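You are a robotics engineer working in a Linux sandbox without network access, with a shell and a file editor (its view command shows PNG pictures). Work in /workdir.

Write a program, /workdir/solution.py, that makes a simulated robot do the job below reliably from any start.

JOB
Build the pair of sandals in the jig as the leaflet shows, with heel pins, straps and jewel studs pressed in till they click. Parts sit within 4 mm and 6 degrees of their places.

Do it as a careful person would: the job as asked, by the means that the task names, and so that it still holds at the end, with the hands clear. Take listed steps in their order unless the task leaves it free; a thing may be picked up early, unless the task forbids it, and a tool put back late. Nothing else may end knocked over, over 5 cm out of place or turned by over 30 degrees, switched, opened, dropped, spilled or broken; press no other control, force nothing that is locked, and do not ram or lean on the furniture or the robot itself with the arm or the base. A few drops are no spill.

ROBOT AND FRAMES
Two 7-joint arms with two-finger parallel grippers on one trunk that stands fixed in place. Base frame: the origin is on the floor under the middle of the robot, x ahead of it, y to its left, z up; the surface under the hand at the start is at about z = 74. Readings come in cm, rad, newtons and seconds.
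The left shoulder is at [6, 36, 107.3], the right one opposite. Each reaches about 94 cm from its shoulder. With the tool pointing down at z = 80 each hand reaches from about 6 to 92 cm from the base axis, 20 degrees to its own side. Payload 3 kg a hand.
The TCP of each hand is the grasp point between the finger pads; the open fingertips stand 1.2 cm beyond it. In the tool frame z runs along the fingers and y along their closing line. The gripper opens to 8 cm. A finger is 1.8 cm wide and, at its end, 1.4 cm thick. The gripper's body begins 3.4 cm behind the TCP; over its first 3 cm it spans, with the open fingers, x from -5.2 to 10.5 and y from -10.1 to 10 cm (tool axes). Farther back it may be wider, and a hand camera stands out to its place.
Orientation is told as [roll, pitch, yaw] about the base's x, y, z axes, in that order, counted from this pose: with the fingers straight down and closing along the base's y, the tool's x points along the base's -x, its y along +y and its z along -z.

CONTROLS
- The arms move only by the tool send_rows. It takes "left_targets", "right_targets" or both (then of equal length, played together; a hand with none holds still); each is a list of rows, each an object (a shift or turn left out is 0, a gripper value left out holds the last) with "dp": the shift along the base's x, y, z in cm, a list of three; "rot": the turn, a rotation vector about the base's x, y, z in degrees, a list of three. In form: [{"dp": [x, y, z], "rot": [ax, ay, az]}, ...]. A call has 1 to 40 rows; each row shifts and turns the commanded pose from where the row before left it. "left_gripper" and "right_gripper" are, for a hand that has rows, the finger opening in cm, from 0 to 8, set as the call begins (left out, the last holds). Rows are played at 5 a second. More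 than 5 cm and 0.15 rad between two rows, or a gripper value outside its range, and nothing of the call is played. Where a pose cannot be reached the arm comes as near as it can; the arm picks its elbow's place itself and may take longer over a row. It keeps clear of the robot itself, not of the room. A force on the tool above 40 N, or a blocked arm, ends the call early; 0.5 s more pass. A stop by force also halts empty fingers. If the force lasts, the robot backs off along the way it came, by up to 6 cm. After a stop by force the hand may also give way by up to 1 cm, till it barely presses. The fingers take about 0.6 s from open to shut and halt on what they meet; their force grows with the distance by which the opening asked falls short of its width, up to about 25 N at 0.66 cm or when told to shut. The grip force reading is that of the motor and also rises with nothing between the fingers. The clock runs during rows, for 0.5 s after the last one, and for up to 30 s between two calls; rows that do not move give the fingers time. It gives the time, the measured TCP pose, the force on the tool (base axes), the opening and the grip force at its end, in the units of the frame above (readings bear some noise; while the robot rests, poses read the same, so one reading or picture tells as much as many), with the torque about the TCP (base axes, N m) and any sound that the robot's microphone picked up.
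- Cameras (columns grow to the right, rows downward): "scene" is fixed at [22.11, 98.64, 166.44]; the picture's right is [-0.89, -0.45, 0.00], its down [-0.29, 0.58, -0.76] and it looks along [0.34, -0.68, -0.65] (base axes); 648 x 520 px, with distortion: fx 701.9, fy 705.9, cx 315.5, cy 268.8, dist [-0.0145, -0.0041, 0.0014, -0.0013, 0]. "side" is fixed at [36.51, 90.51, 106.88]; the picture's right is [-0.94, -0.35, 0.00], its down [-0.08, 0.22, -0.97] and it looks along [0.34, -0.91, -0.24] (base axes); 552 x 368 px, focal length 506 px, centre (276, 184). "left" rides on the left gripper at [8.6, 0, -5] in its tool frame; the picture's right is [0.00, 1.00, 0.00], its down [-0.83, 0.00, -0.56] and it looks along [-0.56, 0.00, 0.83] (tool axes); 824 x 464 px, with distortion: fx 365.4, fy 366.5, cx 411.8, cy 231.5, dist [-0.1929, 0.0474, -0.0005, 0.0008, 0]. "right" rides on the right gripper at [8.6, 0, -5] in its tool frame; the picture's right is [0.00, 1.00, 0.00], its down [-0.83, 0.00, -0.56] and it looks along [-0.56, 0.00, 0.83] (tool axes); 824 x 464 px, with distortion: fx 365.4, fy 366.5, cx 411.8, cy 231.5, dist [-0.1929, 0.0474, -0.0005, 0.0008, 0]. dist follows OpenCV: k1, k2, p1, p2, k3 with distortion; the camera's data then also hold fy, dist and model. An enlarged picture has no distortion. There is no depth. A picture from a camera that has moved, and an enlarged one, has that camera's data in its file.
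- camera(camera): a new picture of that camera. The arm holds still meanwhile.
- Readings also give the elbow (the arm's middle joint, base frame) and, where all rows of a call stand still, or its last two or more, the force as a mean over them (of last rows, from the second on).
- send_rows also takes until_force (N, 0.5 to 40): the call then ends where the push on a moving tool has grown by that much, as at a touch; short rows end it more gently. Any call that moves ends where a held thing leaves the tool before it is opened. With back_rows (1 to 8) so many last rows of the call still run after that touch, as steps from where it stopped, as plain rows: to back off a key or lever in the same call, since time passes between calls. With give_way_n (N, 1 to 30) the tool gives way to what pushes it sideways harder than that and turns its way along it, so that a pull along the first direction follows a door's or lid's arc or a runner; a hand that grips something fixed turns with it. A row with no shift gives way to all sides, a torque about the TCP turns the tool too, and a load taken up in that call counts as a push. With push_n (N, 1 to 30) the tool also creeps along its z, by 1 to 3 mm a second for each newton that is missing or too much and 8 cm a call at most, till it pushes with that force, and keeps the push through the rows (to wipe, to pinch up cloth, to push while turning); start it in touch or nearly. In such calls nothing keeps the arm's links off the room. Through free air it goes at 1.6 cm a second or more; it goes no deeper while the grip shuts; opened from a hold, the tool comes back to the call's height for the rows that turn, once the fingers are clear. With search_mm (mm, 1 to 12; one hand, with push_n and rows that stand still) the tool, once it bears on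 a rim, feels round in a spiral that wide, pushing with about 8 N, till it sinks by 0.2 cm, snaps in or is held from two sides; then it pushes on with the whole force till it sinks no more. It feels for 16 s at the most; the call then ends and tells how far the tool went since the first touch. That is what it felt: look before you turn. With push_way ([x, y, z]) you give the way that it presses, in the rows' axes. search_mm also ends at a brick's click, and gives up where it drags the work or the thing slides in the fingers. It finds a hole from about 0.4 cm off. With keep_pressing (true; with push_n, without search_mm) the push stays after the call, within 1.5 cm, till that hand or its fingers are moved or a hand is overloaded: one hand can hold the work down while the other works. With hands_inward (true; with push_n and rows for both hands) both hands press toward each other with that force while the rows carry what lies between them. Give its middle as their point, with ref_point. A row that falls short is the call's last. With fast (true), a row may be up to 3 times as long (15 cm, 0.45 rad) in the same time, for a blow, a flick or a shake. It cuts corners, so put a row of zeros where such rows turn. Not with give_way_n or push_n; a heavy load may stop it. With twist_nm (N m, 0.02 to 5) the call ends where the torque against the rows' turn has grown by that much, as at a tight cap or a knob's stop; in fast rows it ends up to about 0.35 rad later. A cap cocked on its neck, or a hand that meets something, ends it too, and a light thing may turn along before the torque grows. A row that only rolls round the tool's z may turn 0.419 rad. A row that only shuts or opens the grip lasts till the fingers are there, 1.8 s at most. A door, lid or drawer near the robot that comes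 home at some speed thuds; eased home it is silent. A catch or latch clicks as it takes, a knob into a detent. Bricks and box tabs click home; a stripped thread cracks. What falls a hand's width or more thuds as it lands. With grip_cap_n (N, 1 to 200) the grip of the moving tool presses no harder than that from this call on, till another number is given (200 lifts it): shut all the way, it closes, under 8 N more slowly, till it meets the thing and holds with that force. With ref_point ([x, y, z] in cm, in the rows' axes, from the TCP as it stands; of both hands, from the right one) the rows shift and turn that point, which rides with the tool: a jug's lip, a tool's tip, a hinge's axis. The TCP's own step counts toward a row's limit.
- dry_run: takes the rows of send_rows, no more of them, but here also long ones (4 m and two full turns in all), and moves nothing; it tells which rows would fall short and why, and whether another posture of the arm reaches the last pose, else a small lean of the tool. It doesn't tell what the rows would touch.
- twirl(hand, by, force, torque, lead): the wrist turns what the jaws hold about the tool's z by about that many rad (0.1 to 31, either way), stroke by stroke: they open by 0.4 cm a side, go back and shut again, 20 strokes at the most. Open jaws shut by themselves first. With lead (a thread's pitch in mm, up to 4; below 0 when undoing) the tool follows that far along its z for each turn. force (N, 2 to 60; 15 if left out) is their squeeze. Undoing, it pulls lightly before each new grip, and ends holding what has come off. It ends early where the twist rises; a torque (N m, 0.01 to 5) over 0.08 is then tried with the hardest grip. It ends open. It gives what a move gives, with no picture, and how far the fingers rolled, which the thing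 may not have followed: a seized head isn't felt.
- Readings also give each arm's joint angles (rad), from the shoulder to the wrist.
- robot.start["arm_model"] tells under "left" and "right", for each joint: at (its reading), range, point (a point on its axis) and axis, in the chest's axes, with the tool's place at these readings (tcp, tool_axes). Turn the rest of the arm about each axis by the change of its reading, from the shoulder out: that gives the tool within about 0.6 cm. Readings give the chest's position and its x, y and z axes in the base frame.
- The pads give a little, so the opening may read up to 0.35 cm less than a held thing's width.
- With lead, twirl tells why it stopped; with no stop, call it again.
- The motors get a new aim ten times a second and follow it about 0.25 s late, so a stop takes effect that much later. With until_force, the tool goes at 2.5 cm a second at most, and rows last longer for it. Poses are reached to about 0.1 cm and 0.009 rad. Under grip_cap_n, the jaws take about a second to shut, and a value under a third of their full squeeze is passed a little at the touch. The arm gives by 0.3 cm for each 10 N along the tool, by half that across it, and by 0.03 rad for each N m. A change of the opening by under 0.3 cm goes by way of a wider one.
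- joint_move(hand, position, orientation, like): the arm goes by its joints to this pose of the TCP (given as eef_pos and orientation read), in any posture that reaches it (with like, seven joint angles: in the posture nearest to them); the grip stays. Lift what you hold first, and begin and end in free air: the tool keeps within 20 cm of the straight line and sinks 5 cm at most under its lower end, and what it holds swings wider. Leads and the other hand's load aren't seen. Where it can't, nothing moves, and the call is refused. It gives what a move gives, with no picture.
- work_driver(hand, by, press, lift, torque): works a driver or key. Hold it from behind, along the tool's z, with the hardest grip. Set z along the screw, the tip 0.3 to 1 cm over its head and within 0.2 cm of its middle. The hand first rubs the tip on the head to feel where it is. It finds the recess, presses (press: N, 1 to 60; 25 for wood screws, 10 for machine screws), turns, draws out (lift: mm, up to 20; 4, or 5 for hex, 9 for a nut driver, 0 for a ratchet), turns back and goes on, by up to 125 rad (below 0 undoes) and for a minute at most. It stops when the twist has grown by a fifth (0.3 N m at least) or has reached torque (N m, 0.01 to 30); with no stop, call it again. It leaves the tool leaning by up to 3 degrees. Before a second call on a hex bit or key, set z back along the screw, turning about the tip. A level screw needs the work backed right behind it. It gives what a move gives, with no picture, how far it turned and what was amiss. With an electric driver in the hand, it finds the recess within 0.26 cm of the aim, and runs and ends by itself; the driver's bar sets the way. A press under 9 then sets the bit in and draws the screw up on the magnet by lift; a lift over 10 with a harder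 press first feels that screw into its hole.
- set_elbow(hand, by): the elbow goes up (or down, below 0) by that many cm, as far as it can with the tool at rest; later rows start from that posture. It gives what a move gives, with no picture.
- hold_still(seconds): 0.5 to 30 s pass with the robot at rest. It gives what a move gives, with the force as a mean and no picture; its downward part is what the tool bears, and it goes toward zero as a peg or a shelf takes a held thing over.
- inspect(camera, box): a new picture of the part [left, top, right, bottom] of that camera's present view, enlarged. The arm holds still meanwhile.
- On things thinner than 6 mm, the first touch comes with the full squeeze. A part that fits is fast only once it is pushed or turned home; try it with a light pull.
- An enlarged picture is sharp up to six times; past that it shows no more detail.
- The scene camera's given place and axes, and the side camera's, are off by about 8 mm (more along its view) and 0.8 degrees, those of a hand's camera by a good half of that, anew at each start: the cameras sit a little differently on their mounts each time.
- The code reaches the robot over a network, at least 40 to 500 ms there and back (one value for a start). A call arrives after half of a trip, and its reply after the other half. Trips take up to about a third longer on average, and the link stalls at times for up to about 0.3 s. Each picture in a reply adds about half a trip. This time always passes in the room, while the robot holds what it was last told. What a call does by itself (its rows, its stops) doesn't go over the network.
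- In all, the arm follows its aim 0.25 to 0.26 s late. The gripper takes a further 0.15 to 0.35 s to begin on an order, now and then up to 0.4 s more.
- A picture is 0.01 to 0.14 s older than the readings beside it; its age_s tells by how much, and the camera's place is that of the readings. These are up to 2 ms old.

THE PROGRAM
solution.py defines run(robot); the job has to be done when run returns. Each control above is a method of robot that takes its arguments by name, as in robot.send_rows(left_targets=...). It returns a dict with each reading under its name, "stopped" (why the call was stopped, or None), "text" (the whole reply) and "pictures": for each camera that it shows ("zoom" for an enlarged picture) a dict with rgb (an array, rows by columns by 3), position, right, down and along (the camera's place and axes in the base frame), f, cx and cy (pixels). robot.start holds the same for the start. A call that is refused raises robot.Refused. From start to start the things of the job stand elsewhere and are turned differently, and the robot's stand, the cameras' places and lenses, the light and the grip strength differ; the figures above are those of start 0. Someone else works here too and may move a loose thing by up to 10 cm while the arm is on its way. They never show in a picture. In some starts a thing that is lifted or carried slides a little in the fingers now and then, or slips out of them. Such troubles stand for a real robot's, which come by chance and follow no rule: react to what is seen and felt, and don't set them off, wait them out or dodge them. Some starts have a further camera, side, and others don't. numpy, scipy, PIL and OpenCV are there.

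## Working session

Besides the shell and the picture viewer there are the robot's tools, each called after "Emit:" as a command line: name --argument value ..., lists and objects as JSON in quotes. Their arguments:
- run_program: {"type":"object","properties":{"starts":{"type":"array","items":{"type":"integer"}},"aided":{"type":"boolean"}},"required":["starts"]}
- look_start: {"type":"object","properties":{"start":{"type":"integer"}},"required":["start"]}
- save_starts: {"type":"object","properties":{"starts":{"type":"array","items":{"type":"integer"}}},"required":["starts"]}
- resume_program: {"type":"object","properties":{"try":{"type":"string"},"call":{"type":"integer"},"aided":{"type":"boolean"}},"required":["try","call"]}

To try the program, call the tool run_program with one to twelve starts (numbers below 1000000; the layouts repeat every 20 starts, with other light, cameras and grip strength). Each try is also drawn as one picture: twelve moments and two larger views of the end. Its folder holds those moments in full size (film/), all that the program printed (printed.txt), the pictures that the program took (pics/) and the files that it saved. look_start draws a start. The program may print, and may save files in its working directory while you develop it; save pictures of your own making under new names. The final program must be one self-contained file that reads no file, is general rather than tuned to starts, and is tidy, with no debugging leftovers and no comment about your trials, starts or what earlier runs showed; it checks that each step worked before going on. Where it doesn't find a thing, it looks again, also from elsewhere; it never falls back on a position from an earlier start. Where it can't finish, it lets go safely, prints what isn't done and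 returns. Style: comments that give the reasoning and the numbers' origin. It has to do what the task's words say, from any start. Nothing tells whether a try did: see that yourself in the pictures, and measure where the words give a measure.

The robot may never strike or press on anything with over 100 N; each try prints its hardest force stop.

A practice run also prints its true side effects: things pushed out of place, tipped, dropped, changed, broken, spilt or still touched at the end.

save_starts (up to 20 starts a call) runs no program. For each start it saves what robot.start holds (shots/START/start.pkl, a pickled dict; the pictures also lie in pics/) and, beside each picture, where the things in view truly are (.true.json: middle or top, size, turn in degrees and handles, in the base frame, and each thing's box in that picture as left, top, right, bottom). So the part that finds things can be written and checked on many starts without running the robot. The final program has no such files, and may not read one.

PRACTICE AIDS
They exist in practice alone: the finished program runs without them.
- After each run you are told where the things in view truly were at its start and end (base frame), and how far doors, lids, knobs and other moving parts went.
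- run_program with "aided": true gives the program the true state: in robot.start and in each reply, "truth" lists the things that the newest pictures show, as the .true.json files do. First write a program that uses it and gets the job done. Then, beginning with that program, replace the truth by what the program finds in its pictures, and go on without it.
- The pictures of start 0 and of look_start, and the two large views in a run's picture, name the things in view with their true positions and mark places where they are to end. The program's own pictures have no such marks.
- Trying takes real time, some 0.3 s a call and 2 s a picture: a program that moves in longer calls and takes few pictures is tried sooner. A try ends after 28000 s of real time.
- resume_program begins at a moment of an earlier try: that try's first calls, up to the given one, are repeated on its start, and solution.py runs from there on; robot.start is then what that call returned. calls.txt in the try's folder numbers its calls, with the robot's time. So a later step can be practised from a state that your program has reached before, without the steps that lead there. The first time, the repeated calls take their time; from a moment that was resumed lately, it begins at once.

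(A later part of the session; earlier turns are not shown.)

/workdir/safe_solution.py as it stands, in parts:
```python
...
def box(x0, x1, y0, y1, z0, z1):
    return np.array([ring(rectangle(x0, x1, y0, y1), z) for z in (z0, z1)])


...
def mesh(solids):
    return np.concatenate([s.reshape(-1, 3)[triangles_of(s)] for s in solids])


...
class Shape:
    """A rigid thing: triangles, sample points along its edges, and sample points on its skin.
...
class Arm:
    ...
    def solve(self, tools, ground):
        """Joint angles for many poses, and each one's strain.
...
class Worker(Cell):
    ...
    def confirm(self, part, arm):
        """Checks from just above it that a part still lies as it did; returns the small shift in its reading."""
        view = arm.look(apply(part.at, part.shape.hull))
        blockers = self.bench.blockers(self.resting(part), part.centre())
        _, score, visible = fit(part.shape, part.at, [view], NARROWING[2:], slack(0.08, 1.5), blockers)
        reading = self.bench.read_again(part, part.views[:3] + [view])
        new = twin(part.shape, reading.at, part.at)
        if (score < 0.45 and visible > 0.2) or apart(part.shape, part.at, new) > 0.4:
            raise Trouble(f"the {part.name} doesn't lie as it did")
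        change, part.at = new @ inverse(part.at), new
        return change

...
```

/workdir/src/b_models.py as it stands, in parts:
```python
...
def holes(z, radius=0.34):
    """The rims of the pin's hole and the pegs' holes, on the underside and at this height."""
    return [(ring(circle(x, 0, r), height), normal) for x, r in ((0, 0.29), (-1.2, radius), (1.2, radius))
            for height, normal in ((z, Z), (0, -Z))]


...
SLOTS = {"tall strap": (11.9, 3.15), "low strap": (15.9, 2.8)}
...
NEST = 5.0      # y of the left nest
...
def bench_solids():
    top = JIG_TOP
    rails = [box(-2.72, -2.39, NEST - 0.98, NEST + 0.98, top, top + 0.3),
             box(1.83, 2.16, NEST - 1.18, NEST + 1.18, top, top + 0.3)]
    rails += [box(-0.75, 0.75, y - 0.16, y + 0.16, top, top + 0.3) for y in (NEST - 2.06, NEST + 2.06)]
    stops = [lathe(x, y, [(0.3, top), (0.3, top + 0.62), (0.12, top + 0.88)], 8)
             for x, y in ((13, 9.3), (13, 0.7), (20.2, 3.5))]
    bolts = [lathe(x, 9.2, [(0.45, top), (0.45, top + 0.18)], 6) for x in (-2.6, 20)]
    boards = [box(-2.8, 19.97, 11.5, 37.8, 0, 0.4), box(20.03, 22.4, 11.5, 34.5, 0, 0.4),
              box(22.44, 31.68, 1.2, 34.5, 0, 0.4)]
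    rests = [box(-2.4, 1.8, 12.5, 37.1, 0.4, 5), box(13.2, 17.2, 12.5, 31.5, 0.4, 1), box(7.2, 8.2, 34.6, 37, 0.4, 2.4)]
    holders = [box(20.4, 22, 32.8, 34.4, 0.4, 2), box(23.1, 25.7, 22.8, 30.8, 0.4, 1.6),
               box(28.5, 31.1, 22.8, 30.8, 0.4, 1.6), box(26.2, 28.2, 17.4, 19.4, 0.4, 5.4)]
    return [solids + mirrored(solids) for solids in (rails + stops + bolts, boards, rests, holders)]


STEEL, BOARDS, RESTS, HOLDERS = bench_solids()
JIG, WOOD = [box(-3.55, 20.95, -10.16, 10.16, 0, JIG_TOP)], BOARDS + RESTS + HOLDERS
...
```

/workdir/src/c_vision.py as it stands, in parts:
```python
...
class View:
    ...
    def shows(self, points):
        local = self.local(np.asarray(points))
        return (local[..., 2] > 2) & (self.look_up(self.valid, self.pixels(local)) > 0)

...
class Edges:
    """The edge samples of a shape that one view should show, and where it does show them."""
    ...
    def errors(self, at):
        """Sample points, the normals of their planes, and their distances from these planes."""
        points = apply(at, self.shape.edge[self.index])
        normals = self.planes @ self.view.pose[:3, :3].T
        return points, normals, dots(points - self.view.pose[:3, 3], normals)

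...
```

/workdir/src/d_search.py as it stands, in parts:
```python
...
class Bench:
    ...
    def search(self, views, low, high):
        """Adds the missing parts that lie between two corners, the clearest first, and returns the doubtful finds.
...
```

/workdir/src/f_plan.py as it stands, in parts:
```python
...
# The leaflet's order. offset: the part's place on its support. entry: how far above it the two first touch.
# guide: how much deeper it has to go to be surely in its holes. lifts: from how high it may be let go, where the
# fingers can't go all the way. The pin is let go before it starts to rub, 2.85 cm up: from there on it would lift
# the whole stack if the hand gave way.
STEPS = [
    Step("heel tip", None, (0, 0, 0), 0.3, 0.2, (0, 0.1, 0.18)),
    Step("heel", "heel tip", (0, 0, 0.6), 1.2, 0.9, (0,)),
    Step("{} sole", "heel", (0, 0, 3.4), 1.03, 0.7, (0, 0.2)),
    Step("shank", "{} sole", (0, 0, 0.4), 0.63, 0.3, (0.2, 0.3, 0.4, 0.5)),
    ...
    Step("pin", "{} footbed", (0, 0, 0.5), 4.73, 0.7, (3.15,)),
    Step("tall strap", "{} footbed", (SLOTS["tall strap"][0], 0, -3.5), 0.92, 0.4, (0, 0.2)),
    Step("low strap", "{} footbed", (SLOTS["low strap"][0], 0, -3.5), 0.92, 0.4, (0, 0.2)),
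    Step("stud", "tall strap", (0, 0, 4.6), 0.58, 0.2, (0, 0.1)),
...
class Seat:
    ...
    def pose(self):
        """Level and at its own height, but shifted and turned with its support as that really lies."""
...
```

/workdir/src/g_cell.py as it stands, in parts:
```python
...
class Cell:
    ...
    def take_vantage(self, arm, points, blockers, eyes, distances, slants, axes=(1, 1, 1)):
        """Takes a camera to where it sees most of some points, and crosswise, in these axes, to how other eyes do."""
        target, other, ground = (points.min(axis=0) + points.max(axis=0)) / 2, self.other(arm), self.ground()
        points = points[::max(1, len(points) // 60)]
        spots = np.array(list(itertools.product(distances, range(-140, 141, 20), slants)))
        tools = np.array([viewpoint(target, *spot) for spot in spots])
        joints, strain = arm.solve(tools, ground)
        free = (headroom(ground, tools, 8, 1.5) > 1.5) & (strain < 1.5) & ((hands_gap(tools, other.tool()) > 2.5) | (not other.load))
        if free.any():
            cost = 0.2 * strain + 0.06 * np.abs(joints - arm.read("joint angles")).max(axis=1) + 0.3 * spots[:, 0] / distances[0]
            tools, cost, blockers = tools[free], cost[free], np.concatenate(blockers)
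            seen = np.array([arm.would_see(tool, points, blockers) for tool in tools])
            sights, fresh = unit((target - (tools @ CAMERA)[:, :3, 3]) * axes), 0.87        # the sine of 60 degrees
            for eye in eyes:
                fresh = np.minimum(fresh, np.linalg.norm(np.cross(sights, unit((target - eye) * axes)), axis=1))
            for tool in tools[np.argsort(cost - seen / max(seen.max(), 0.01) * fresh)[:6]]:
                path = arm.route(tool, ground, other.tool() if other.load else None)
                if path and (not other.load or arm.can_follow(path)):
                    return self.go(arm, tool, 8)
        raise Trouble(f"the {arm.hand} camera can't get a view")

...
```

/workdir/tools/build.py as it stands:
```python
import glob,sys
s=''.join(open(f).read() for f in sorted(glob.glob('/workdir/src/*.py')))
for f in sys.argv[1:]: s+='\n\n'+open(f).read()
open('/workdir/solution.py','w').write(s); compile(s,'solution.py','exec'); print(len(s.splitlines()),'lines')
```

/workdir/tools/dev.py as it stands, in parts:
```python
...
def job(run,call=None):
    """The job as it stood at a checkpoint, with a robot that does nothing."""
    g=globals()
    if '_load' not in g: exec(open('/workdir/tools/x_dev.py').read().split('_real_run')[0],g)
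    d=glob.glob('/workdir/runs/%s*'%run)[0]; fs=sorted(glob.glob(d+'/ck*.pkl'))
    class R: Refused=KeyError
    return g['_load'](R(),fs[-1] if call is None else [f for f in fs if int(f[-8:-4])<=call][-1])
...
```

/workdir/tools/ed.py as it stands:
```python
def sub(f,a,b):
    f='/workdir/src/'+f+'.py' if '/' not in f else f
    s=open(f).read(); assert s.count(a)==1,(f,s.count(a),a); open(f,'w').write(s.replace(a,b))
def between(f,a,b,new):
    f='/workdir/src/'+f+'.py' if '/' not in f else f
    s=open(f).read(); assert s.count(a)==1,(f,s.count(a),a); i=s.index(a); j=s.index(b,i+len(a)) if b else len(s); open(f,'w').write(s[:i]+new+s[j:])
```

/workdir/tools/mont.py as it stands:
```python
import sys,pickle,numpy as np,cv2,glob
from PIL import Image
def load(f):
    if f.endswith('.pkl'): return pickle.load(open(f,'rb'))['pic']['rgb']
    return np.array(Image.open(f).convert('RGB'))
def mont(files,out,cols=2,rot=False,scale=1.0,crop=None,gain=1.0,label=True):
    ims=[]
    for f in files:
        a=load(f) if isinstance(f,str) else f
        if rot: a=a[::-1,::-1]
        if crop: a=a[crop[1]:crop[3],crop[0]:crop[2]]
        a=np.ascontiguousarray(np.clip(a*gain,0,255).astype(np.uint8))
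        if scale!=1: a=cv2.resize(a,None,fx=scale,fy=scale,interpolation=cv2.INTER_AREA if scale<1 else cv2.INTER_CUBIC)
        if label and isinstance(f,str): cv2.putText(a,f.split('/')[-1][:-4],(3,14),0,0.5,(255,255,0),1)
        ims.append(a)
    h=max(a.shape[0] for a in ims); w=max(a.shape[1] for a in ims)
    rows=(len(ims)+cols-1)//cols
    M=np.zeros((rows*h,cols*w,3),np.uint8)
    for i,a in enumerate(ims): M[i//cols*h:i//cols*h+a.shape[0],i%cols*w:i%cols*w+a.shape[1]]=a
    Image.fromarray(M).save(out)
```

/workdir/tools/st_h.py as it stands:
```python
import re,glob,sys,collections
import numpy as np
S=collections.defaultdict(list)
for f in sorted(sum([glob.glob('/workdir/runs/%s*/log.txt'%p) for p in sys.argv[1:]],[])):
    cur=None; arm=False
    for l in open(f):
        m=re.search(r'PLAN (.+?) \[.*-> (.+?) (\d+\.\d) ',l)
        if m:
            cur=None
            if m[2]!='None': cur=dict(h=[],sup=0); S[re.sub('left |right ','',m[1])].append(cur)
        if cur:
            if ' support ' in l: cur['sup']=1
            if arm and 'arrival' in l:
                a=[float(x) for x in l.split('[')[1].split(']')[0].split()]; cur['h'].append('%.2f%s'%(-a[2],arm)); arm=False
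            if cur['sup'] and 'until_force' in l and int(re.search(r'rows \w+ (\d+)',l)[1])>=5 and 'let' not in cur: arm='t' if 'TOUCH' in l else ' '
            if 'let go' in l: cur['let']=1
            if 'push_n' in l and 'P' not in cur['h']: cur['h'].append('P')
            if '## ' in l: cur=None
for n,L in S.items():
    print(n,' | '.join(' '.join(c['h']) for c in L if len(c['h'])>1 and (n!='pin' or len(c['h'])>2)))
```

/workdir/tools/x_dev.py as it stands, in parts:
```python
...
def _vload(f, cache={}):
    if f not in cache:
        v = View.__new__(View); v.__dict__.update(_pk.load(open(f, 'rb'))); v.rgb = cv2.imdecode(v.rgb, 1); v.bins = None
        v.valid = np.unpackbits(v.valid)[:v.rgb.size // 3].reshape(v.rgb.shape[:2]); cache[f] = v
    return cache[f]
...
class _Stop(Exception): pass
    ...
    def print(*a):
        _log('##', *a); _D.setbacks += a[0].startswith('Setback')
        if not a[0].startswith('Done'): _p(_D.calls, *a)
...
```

View /workdir/view/a.png

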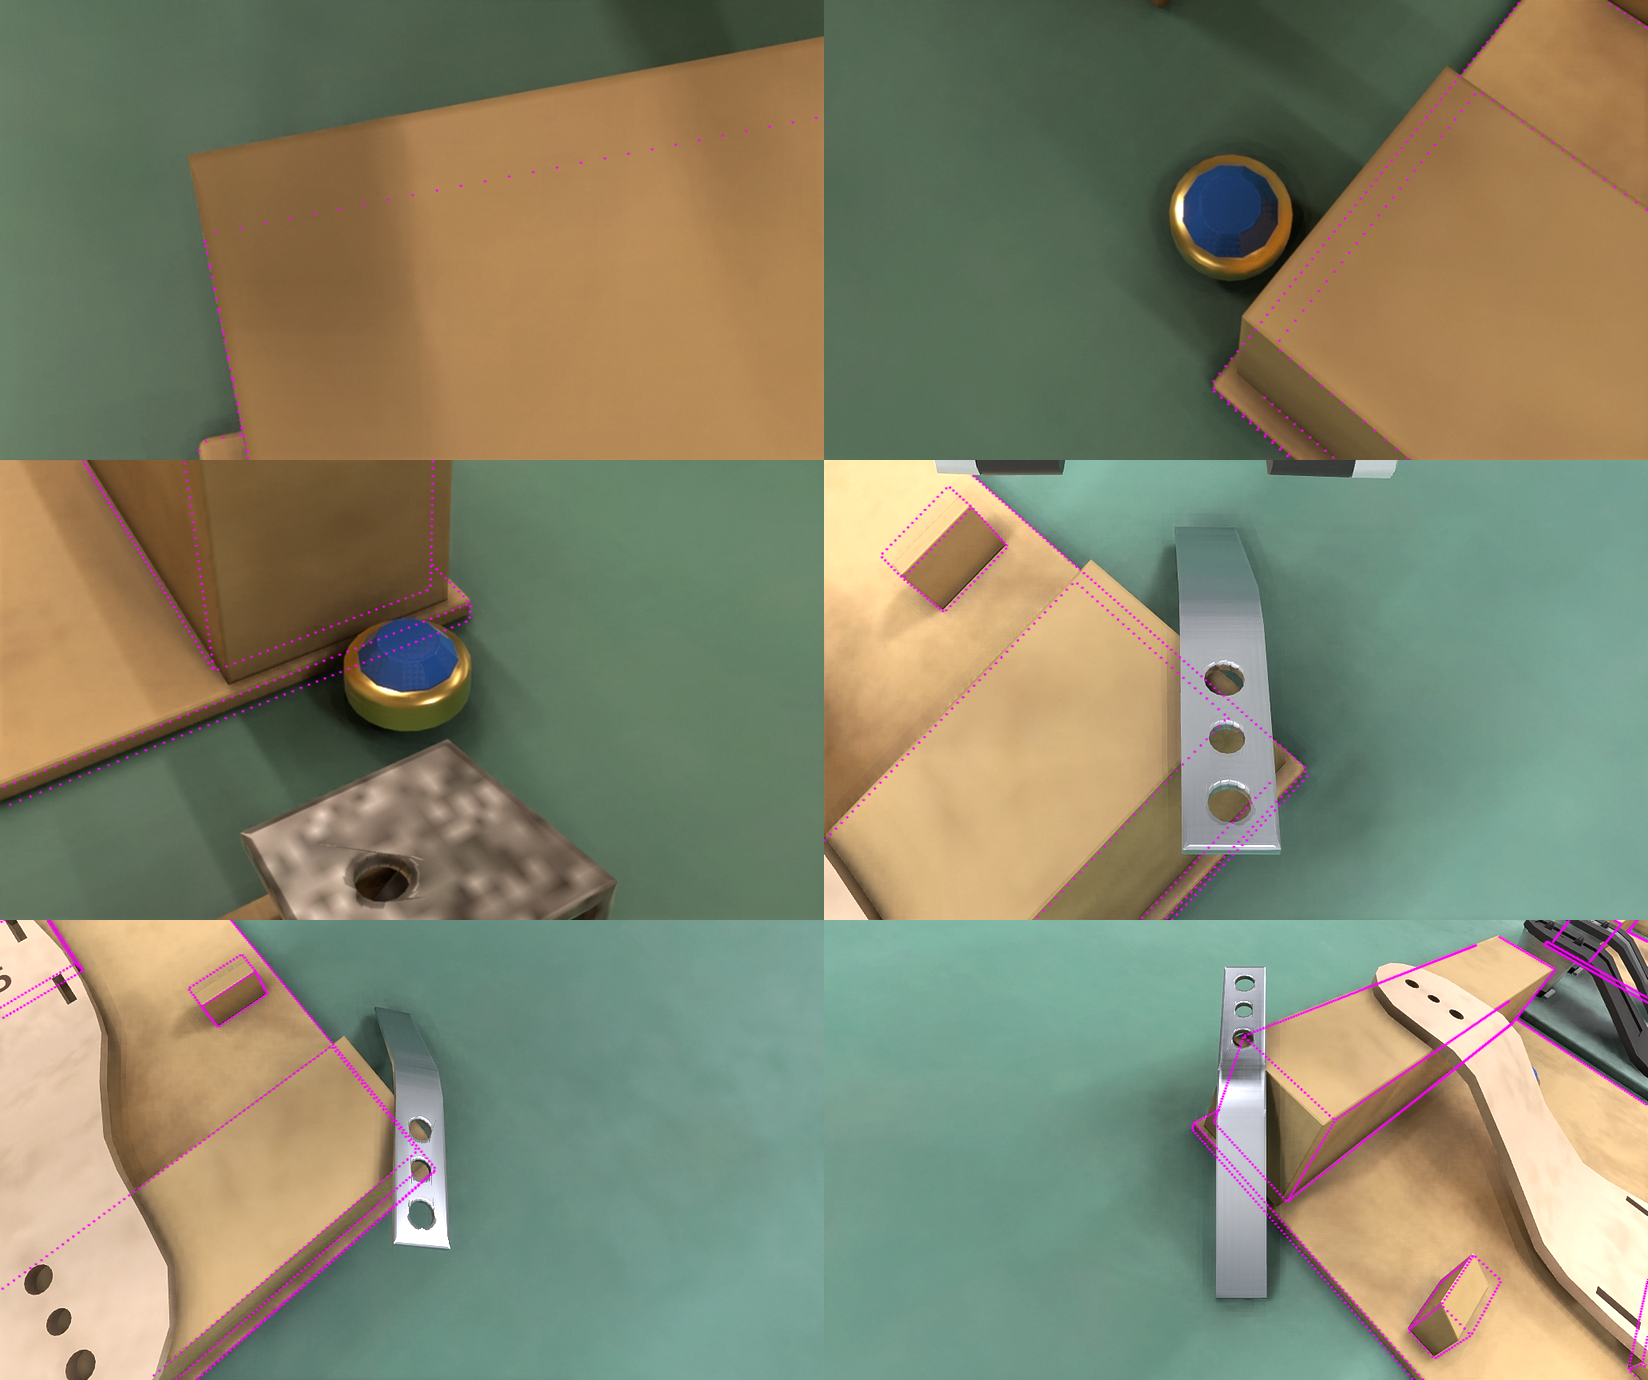

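```bash
cd /workdir/tools; export OMP_NUM_THREADS=1 PYTHONPATH=$PYTHONPATH:/workdir/tools; cat > t_bm.py <<'E'
from dev import *
import dev
j=job('023_start63',716)
fs=[f for r in ('023_start63','023_start65','023_start57','022_start50') for f in sorted(glob.glob('/workdir/runs/%s/v*.pkl'%r))[22::2]]
solids=JIG+WOOD+STEEL[:4]; R=collections.defaultdict(list); bl=[mesh(JIG+WOOD)]
shapes=[Shape([s],step=.15) for s in solids]
for f in fs:
    v=dev._vload(f); dev._vload.__defaults__[0].clear()
    for k,(s,sh) in enumerate(zip(solids,shapes)):
        if v.shows(sh.edge).sum()<10: continue
        e=Edges(v,sh,pose(),bl,most=2000)
        if len(e.index)<10: continue
        e.search(pose(),.45); P,N,err=e.errors(pose())
        if e.scale<22: continue
        lo,hi=s.reshape(-1,3).min(0),s.reshape(-1,3).max(0)
        A=np.c_[N*np.isclose(P,lo,atol=1e-3),N*np.isclose(P,hi,atol=1e-3)]
        if s[...,1].mean()<-3: A=A[:,[0,4,2,3,1,5]]*[1,-1,1,1,-1,1]; lo,hi=np.r_[lo[0],-hi[1],lo[2]],np.r_[hi[0],-lo[1],hi[2]]
        g=e.strength>.08
        R[tuple(np.r_[lo,hi].round(2))].append((A[g],err[g]))
for key,L in R.items():
    A,b=np.vstack([a for a,_ in L]),np.concatenate([x for _,x in L]); x=np.zeros(6)
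    for sp in (.5,.3,.2,.12,.08,.05,.05):
        w=1/(1+((A@x+b)/sp)**2)**2; H=(A*w[:,None]).T@A+np.eye(6)*np.array([1,1,300,1,1,1]); x=-np.linalg.solve(H,(A*w[:,None]).T@b)
    print([float(k) for k in key],'shift',x.round(2),'n',np.diag(H).astype(int))
E
python t_bm.py
```

```text
[-2.8, 11.5, 0.0, 19.97, 37.8, 0.4] shift [ 0.02  0.01  0.04  0.01 -0.    0.01] n [2209 6026 1629 1518 1739 4626]
[-2.4, 12.5, 0.4, 1.8, 37.1, 5.0] shift [-0.   -0.01  0.03  0.01  0.46  0.06] n [3554 1785 1035 2558  295 2446]
[20.03, 11.5, 0.0, 22.4, 34.5, 0.4] shift [ 0.    0.02 -0.    0.02 -0.01  0.  ] n [1229  427  400  859  103 1115]
[22.44, 1.2, 0.0, 31.68, 34.5, 0.4] shift [ 0.    0.    0.03  0.04 -0.01 -0.  ] n [3253 1339 1297  820  607 3248]
[13.2, 12.5, 0.4, 17.2, 31.5, 1.0] shift [ 0.04 -0.    0.03  0.01  0.    0.05] n [2807 1218 1312 1533  216 1823]
[20.4, 32.8, 0.4, 22.0, 34.4, 2.0] shift [ 0.    0.01  0.   -0.01 -0.    0.05] n [112 113 318 127 141 111]
[-3.55, -10.16, 0.0, 20.95, 10.16, 0.8] shift [-0.03  0.   -0.    0.02  0.02 -0.  ] n [2507 1695  645 1939 1771 3944]
[23.1, 22.8, 0.4, 25.7, 30.8, 1.6] shift [-0.    0.    0.   -0.03 -0.    0.04] n [354 124 423 258 189 227]
[28.5, 22.8, 0.4, 31.1, 30.8, 1.6] shift [ 0.01  0.    0.    0.03 -0.02  0.03] n [534  99 414 238 203 257]
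[26.2, 17.4, 0.4, 28.2, 19.4, 5.4] shift [0.02 0.01 0.   0.04 0.01 0.02] n [228 288 389  86 172  83]
[1.83, 3.82, 0.8, 2.16, 6.18, 1.1] shift [-0.04 -0.02  0.01 -0.04  0.01  0.03] n [418  65 367 522  31 223]
[-0.75, 2.78, 0.8, 0.75, 3.1, 1.1] shift [-0.04 -0.02  0.01  0.01  0.05  0.01] n [ 94 317 416  93 194 336]
[-2.72, 4.02, 0.8, -2.39, 5.98, 1.1] shift [-0.01 -0.01  0.   -0.02  0.    0.04] n [435  52 328 305  28 152]
[-0.75, 6.9, 0.8, 0.75, 7.22, 1.1] shift [-0.01 -0.    0.    0.04  0.03  0.04] n [ 38  66 317  26  81  85]
[7.2, 34.6, 0.4, 8.2, 37.0, 2.4] shift [ 0.03  0.01  0.01 -0.    0.    0.02] n [388 179 392 190 168  97]
```

```bash
cd /workdir/tools; python - <<'E'
from ed import *
sub('b_models','box(-2.4, 1.8, 12.5, 37.1, 0.4, 5)','box(-2.4, 1.8, 12.5, 37.5, 0.4, 5)')
sub('b_models','box(1.83, 2.16, NEST','box(1.79, 2.12, NEST')
sub('h_work','score < 0.45 and visible > 0.2','score < 0.45 and visible > 0.4')
sub('f_plan','(0, 0, 0.6), 1.2, 0.9, (0,))','(0, 0, 0.6), 1.2, 0.22, (0,))')
sub('f_plan','(0, 0, 3.4), 1.03, 0.7, (0, 0.2))','(0, 0, 3.4), 1.03, 0.2, (0, 0.2))')
sub('f_plan','(SLOTS["tall strap"][0], 0, -3.5), 0.92, 0.4,','(SLOTS["tall strap"][0], 0, -3.5), 0.92, 0.2,')
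sub('f_plan','(SLOTS["low strap"][0], 0, -3.5), 0.92, 0.4,','(SLOTS["low strap"][0], 0, -3.5), 0.92, 0.2,')
sub('f_plan','''# guide: how much deeper it has to go to be surely in its holes. lifts: from how high it may be let go, where the
# fingers can't go all the way. The pin is let go before it starts to rub, 2.85 cm up: from there on it would lift
# the whole stack if the hand gave way.''','''# guide: how much deeper it has to go for the tapered pegs or tabs to be surely in their holes; let go there, it slides
# in by itself. lifts: from how high it may be let go, where the fingers can't go all the way. The pin is let go before
# it starts to rub, 2.85 cm up: from there on it would lift the whole stack if the hand gave way.''')
sub('g_cell','* fresh)[:6]]:','* fresh)[:12]]:')
E
cd ..; python tools/build.py tools/x_dev.py; rm -rf runs/016_* runs/018_* runs/019_* runs/020_* runs/021_*; df -h /workdir | tail -1
```

```text
2788 lines
/dev/vda        252G  6.0G   76G   8% /
```

Emit:
run_program --starts '[91,74,67,69]' --aided true

```text
start 91: the program ran to its end; ended at 1368 s after 701 calls; force stops 0; side effects: none; picture: runs/024_start91/film.png
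truly, at the start (base frame, cm): heel tip middle [79.0, 10.7, 75.3], turned -7.0 degrees; pegged heel middle [79.0, 21.5, 76.6], turned 10.0 degrees; left slotted sole middle [60.2, 7.1, 76.6], turned -137.0 degrees; bent shank middle [49.2, 48.1, 74.1], turned -178.0 degrees; left footbed middle [61.1, 34.6, 77.2], turned 0.0 degrees; heel tip middle [80.3, 3.1, 75.3], turned 2.0 degrees; pegged heel middle [79.6, -4.6, 76.6], turned 5.0 degrees; right slotted sole middle [61.1, -9.5, 77.3], turned 0.0 degrees; bent shank middle [83.8, -17.6, 74.6], turned -6.0 degrees; right footbed middle [61.1, -20.6, 77.2], turned 0.0 degrees; padded heel pin middle [70.1, 23.1, 75.7], turned 141.0 degrees; tall silver strap middle [73.6, 46.4, 77.0], turned -63.0 degrees; low glitter strap middle [93.2, 35.1, 75.9], turned 86.0 degrees; jewel stud middle [66.3, 48.3, 74.8], turned 104.0 degrees; padded heel pin middle [93.6, -23.1, 74.9], turned 17.0 degrees; tall silver strap middle [67.9, -29.2, 77.2], turned 120.0 degrees
truly, at the end (base frame, cm): heel tip middle [52.3, 12.0, 75.7], turned 1.0 degrees; pegged heel middle [52.3, 11.9, 77.6], turned 0.0 degrees; left slotted sole middle [61.1, 12.0, 77.1], turned 0.0 degrees; bent shank middle [55.7, 12.0, 77.6], turned 0.0 degrees; left footbed middle [61.1, 12.0, 77.6], turned 0.0 degrees; heel tip middle [52.3, 2.1, 75.7], turned -1.0 degrees; pegged heel middle [52.2, 2.1, 77.6], turned -1.0 degrees; right slotted sole middle [61.0, 2.0, 77.1], turned -1.0 degrees; bent shank middle [55.7, 2.1, 77.6], turned 0.0 degrees; right footbed middle [61.0, 2.0, 77.6], turned -1.0 degrees; padded heel pin middle [52.6, 12.0, 77.7], turned -108.0 degrees; tall silver strap middle [64.5, 12.0, 77.7], turned -180.0 degrees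; low glitter strap middle [68.5, 12.0, 76.9], turned -1.0 degrees; jewel stud middle [64.5, 12.0, 80.7], turned 109.0 degrees; padded heel pin middle [52.5, 2.1, 77.8], turned -22.0 degrees; tall silver strap middle [64.4, 2.0, 77.7], turned 179.0 degrees
595 Setback: the right hand didn't arrive (out of reach)

start 74: the program ran to its end; ended at 1248 s after 660 calls; force stops 0; side effects: none; picture: runs/024_start74/film.png
truly, at the start (base frame, cm): heel tip middle [77.3, 5.7, 75.3], turned -146.0 degrees; pegged heel middle [79.7, 38.6, 76.2], turned 162.0 degrees; left slotted sole middle [61.1, 13.5, 77.3], turned 0.0 degrees; bent shank middle [55.8, 32.8, 77.5], turned 0.0 degrees; left footbed middle [61.1, 24.6, 77.2], turned 0.0 degrees; heel tip middle [76.9, 13.2, 75.3], turned -163.0 degrees; pegged heel middle [60.6, -21.2, 76.6], turned 97.0 degrees; right slotted sole middle [62.4, -8.1, 76.6], turned -176.0 degrees; bent shank middle [59.2, -39.4, 75.0], turned -148.0 degrees; right footbed middle [61.1, -30.6, 77.2], turned 0.0 degrees; padded heel pin middle [69.0, 34.6, 75.2], turned -164.0 degrees; tall silver strap middle [64.1, 0.9, 77.6], turned 98.0 degrees; low glitter strap middle [77.1, 18.8, 75.3], turned 66.0 degrees; jewel stud middle [49.4, 39.8, 74.8], turned 39.0 degrees; padded heel pin middle [71.7, -44.5, 74.9], turned 30.0 degrees; tall silver strap middle [81.1, -42.7, 76.8], turned -23.0 degrees
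truly, at the end (base frame, cm): heel tip middle [52.3, -7.9, 75.7], turned -1.0 degrees; pegged heel middle [52.1, 1.9, 77.6], turned 0.0 degrees; left slotted sole middle [61.0, 1.9, 77.1], turned 0.0 degrees; bent shank middle [55.6, 1.9, 77.6], turned 0.0 degrees; left footbed middle [61.0, 1.9, 77.6], turned 0.0 degrees; heel tip middle [52.2, 2.0, 75.7], turned 0.0 degrees; pegged heel middle [52.2, -7.9, 77.6], turned -1.0 degrees; right slotted sole middle [61.0, -8.0, 77.1], turned -1.0 degrees; bent shank middle [55.7, -7.9, 77.6], turned -1.0 degrees; right footbed middle [61.0, -8.0, 77.6], turned 0.0 degrees; padded heel pin middle [52.5, 2.0, 77.8], turned -89.0 degrees; tall silver strap middle [64.4, 1.9, 77.7], turned 0.0 degrees; low glitter strap middle [68.4, 1.9, 76.8], turned 180.0 degrees; jewel stud middle [64.4, 1.9, 80.7], turned 78.0 degrees; padded heel pin middle [52.5, -7.9, 77.8], turned 92.0 degrees; tall silver strap middle [64.4, -8.0, 77.7], turned 0.0 degrees

start 67: the program ran to its end; ended at 1408 s after 735 calls; force stops 0; side effects: none; picture: runs/024_start67/film.png
truly, at the start (base frame, cm): heel tip middle [80.4, 7.9, 75.3], turned 4.0 degrees; pegged heel middle [76.4, 41.2, 76.2], turned -139.0 degrees; left slotted sole middle [48.1, 3.4, 76.4], turned -75.0 degrees; bent shank middle [55.7, 37.8, 77.5], turned 0.0 degrees; left footbed middle [61.1, 29.6, 77.2], turned 0.0 degrees; heel tip middle [75.3, 14.4, 75.3], turned -24.0 degrees; pegged heel middle [79.2, -12.1, 76.6], turned 1.0 degrees; right slotted sole middle [61.1, -14.5, 77.3], turned 0.0 degrees; bent shank middle [54.8, -39.2, 74.3], turned -113.0 degrees; right footbed middle [61.1, -25.6, 77.2], turned 0.0 degrees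; padded heel pin middle [73.0, 20.7, 75.3], turned 151.0 degrees; tall silver strap middle [91.6, 35.2, 76.8], turned 134.0 degrees; low glitter strap middle [74.3, 6.9, 76.5], turned 166.0 degrees; jewel stud middle [67.0, 43.1, 74.8], turned 33.0 degrees; padded heel pin middle [72.0, -39.1, 74.9], turned 89.0 degrees; tall silver strap middle [93.9, -28.5, 76.8], turned -25.0 degrees
truly, at the end (base frame, cm): heel tip middle [52.3, -2.9, 75.7], turned 0.0 degrees; pegged heel middle [52.2, 6.9, 77.6], turned 0.0 degrees; left slotted sole middle [61.0, 6.9, 77.1], turned 0.0 degrees; bent shank middle [55.6, 6.9, 77.6], turned 0.0 degrees; left footbed middle [61.0, 6.9, 77.6], turned 0.0 degrees; heel tip middle [52.2, 7.0, 75.7], turned 0.0 degrees; pegged heel middle [52.2, -2.9, 77.6], turned 0.0 degrees; right slotted sole middle [61.0, -3.0, 77.1], turned 0.0 degrees; bent shank middle [55.7, -2.9, 77.6], turned 0.0 degrees; right footbed middle [61.0, -2.9, 77.6], turned 0.0 degrees; padded heel pin middle [52.5, 7.0, 77.7], turned 32.0 degrees; tall silver strap middle [64.4, 7.0, 77.7], turned 1.0 degrees; low glitter strap middle [68.4, 7.0, 76.9], turned -180.0 degrees; jewel stud middle [64.4, 7.0, 80.7], turned 12.0 degrees; padded heel pin middle [52.6, -2.9, 77.8], turned -90.0 degrees; tall silver strap middle [64.4, -3.0, 77.7], turned 0.0 degrees
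312 Setback: the shank isn't in the hand as it should be
503 Setback: the fingers didn't close on the tall strap as they should
598 Setback: the fingers would be in the way of the low strap

start 69: the program ran to its end; ended at 1094 s after 616 calls; force stops 0; side effects: none; picture: runs/024_start69/film.png
truly, at the start (base frame, cm): heel tip middle [73.7, 25.9, 75.3], turned 72.0 degrees; pegged heel middle [91.0, 40.0, 76.2], turned 78.0 degrees; left slotted sole middle [59.4, 10.2, 76.6], turned 180.0 degrees; bent shank middle [66.9, 48.6, 74.3], turned 78.0 degrees; left footbed middle [61.1, 34.6, 77.2], turned 0.0 degrees; heel tip middle [79.5, 3.0, 75.3], turned 0.0 degrees; pegged heel middle [79.2, -4.6, 76.6], turned -110.0 degrees; right slotted sole middle [61.1, -9.5, 77.3], turned 0.0 degrees; bent shank middle [85.2, -27.9, 74.1], turned 23.0 degrees; right footbed middle [61.1, -20.6, 77.2], turned 0.0 degrees; padded heel pin middle [66.4, 24.8, 75.9], turned 10.0 degrees; tall silver strap middle [82.5, 48.3, 76.8], turned 44.0 degrees; low glitter strap middle [77.2, 31.2, 76.3], turned -97.0 degrees; jewel stud middle [89.9, 33.2, 74.8], turned 20.0 degrees; padded heel pin middle [79.8, -11.4, 77.3], turned 0.0 degrees; tall silver strap middle [69.9, -33.0, 77.0], turned -22.0 degrees
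truly, at the end (base frame, cm): heel tip middle [52.4, 12.0, 75.7], turned 0.0 degrees; pegged heel middle [52.3, 12.0, 77.6], turned 0.0 degrees; left slotted sole middle [61.2, 12.0, 77.1], turned 0.0 degrees; bent shank middle [55.8, 12.0, 77.6], turned 0.0 degrees; left footbed middle [61.2, 12.0, 77.6], turned 0.0 degrees; heel tip middle [52.4, 1.9, 75.7], turned 0.0 degrees; pegged heel middle [52.3, 1.9, 77.6], turned 0.0 degrees; right slotted sole middle [61.1, 2.0, 77.1], turned 0.0 degrees; bent shank middle [55.9, 2.0, 77.6], turned 1.0 degrees; right footbed middle [61.1, 2.0, 77.6], turned 0.0 degrees; padded heel pin middle [52.7, 12.0, 77.8], turned -85.0 degrees; tall silver strap middle [64.6, 12.0, 77.7], turned -179.0 degrees; low glitter strap middle [68.6, 12.1, 76.9], turned -180.0 degrees; jewel stud middle [64.6, 12.0, 80.7], turned 33.0 degrees; padded heel pin middle [52.7, 1.9, 77.8], turned 52.0 degrees; tall silver strap middle [64.5, 2.0, 77.7], turned 0.0 degrees
401 Setback: the pin isn't down in its place
```

```bash
cd /workdir/tools; grep -h "end, cpu" ../runs/024*/log.txt; python st_h.py 024; for s in 91 74 67 69; do echo "== $s"; grep "## [SN]\|SHOVE\|HANDOVER\|search\|missing" ../runs/024_start$s/log.txt | sed -E 's/ +/ /g; s/np.float64//g; s/array//g' | cut -c1-190; done; grep -h " final " ../runs/024*/log.txt | awk '{print $6}' | sort -n | head -5
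```

```text
 735 1408 2073 end, cpu 417 rss 445
 616 1094 1698 end, cpu 261 rss 421
 660 1248 1901 end, cpu 353 rss 428
 701 1368 2001 end, cpu 368 rss 438
heel tip 0.42t 0.13t | 0.36t 0.05t
heel 
sole 
shank -0.03  0.02  | 0.09  P
footbed 0.03  P
pin -0.02  0.00  P
tall strap -0.13  0.09  | 0.17  P | 0.13  P
low strap 0.90t 0.99t 1.14t | 0.10  P | 0.18  P | -0.02  0.03  P | 0.16  P
stud 0.03  0.08  | 0.09  P | -0.10  0.04  | -0.11  0.11 
== 91
 33 33 280 search [-20 -48] [47 48] ['v019', 'v020', 'v021', 'v022'] 
 + stud [ 13.92 -44.49 0.44 0.01 34.74 -149.49] 0.60 missing [] []
 440 793 1279 PLAN pin [ 41.95 -31.85 1.65 45.45 62.94 -13.01] -> pin of the right sandal 10.4 r w0.4/1.4 th90 lean34 yaw-141 c5.9 | l w3.4/4.4 th18 lean18 yaw179 c0.5 HANDOVER [ -7. 0. 19. 
 595 1104 1710 ## Setback: the right hand didn't arrive (out of reach)
== 74
 33 32 287 search [-20 -48] [47 48] ['v019', 'v020', 'v021', 'v022'] 
 + stud [-3.2 42.72 0.49 -8.14 7.51 58.01] 0.64 missing ['stud'] [('stud', ([ 26., -33., 1.]), (0.53)), ('stud', ([ 26., -33., 1.]), (0.4)), ('stud', ([ 2., 17., 0.]), (0.18)), ('stud', ([ 8
 87 138 409 search [ 20.01 -39.1 ] [ 32.1 -27.02] ['v038', 'v039', 'v040'] 
 + stud [ 26.11 -33.1 1.07 0.02 0.01 2.03] 0.92 missing [] []
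 284 530 902 PLAN shank [ 10.04 -36. 1.21 -81.71 -0.13 -147.61] -> shank of the right sandal 8.4 r w0.2/1.2 th90 lean36 yaw26 c2.2 | l w1.5/2.5 th17 lean17 yaw179 c1.1 HANDOVER [ -7. 0. 19. 
 398 746 1247 PLAN pin [ 20.09 -43.19 1.7 14.46 70.7 -44.39] -> pin of the right sandal 4.5 r w0.5/1.5 th90 lean18 yaw-59 c0.8 | l w3.4/4.4 th0 lean0 yaw179 c0.1 HANDOVER [ -7. 0. 19. 12.58 
 514 958 1549 PLAN low strap [ 24.83 22.68 1.35 173.47 -89.99 -103.19] -> low strap of the left sandal 8.2 l w6.2/7.2 th99 lean8 yaw-109 c1.4 | r w1.8/2.2 th0 lean0 yaw89 c2.7 HANDOVER [ -7.
== 67
 33 33 280 search [-20 -48] [47 48] ['v019', 'v020', 'v021', 'v022'] 
 + stud [14.36 41.12 0.58 -0.03 -0. 1.61] 0.61 missing ['stud'] [('stud', ([11., 2., 1.]), (0.57)), ('stud', ([11., 2., 1.]), (0.53)), ('stud', ([ 8., 36., 0.]), (0.09)), ('stud', ([ 1., 17.
 60 101 349 search [ 5.37 -3.86] [17.45 8.22] ['v029', 'v030', 'v031'] 
 + stud [11.46 2.21 1.47 0.04 0. -3.02] 0.97 missing [] []
 312 574 966 ## Setback: the shank isn't in the hand as it should be
 384 712 1163 PLAN pin [22.09 19.79 2.03 14.57 70.85 47.94] -> pin of the left sandal 3.4 l w0.5/1.5 th81 lean9 yaw32 c0.1 | r w3.4/4.4 th8 lean8 yaw60 c0.2 HANDOVER [ -7. 0. 19. 16.15 19.11
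 503 986 1590 ## Setback: the fingers didn't close on the tall strap as they should
 509 993 1605 search [ 32.07 -39.79] [ 50.57 -21.28] ['v145', 'v146', 'v147'] 
 + tall strap [ 41.04 -29.42 1.22 155.77 -89.93 22.33] 0.76 missing [] []
 532 1044 1681 PLAN tall strap [ 41.03 -29.41 1.23 -176.95 -89.89 -4.9 ] -> tall strap of the right sandal 10.6 r w0.3/1.3 th135 lean44 yaw178 c4.6 | l w2.4/3.4 th0 lean0 yaw-89 c0.0 HANDOVE
 598 1161 1808 ## Setback: the fingers would be in the way of the low strap
== 69
 33 32 266 search [-20 -48] [47 48] ['v019', 'v020', 'v021', 'v022'] 
 + stud [ -1.31 -38.96 0.71 -0. 34.78 -176.9 ] 0.70 missing [] []
 401 696 1155 ## Setback: the pin isn't down in its place
0.64
0.65
0.65
0.67
0.67
```

View /workdir/runs/024_start67/film.png

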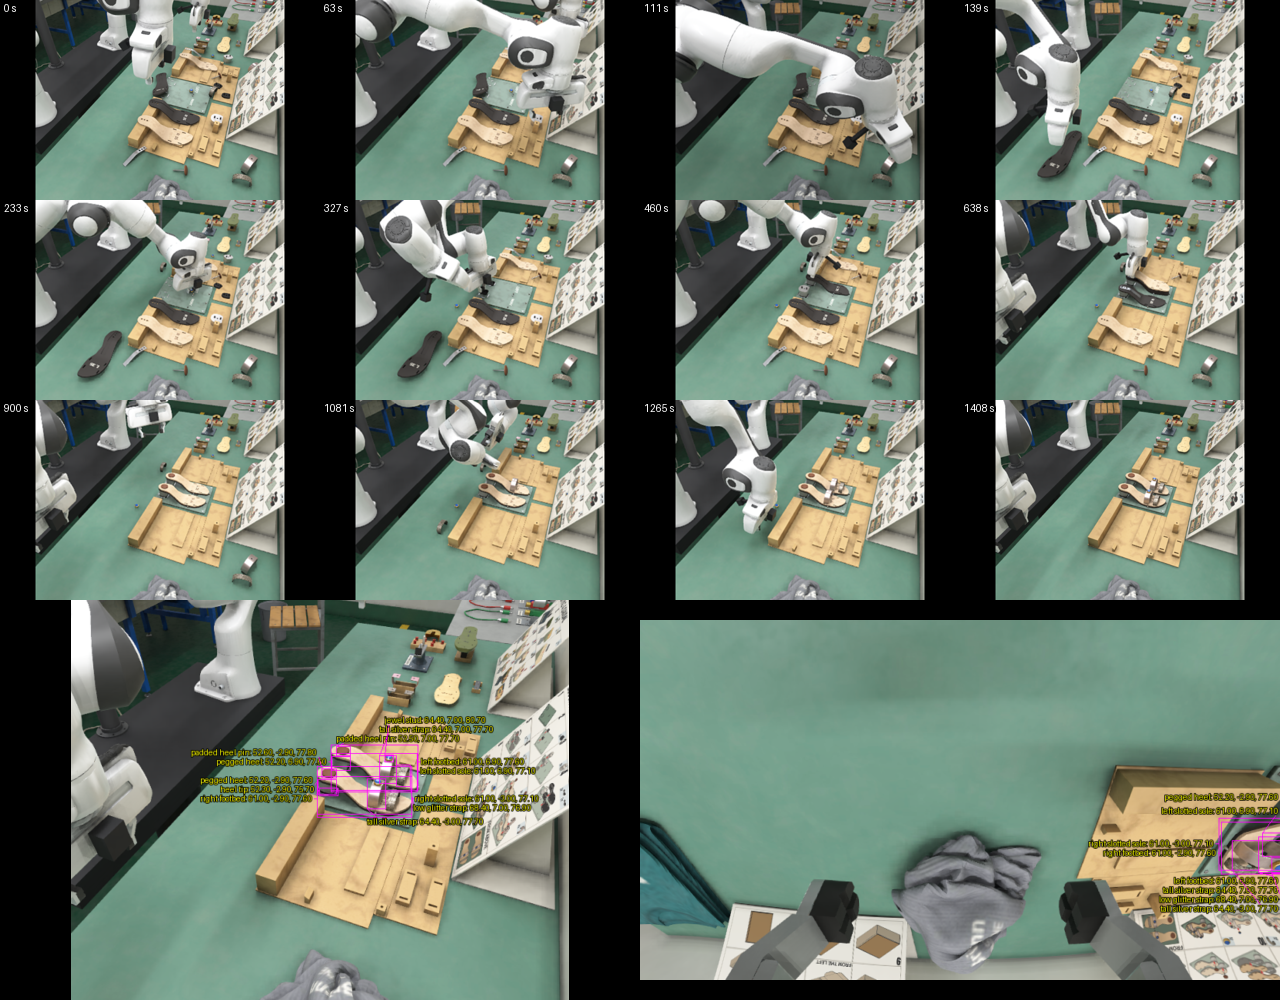

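```bash
cd /workdir; ls; ls runs; wc -l src/*.py; cat tools/build.py; cat devcfg.json
```

```text
devcfg.json
pics
runs
safe_solution.py
shots
solution.py
src
src_bak1
src_bak2
src_bak3
src_bak4_drag
src_bak5
start0
tools
view
002_start1
003_start0
004_start0
005_start0
007_start0
007_start1
007_start2
007_start3
007_start4
007_start5
007_start6
007_start7
007_start8
007_start9
008_start10
008_start11
008_start12
008_start13
008_start14
008_start15
008_start16
008_start17
008_start18
008_start19
009_start10
010_start22
010_start23
010_start25
010_start32
011_start21
012_start21
017_start42
017_start43
017_start45
017_start48
022_start50
022_start51
022_start52
022_start54
023_start57
023_start58
023_start63
023_start65
023_start68
023_start71
024_start67
024_start69
024_start74
024_start91
   199 src/a_base.py
   173 src/b_models.py
   340 src/c_vision.py
   426 src/d_search.py
   365 src/e_arm.py
   403 src/f_plan.py
   198 src/g_cell.py
   295 src/h_work.py
   248 src/i_job.py
  2647 total
import glob,sys
s=''.join(open(f).read() for f in sorted(glob.glob('/workdir/src/*.py')))
for f in sys.argv[1:]: s+='\n\n'+open(f).read()
open('/workdir/solution.py','w').write(s); compile(s,'solution.py','exec'); print(len(s.splitlines()),'lines')
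{"setbacks":6,"verbose":1,"fits":1,"seconds":3600}
```

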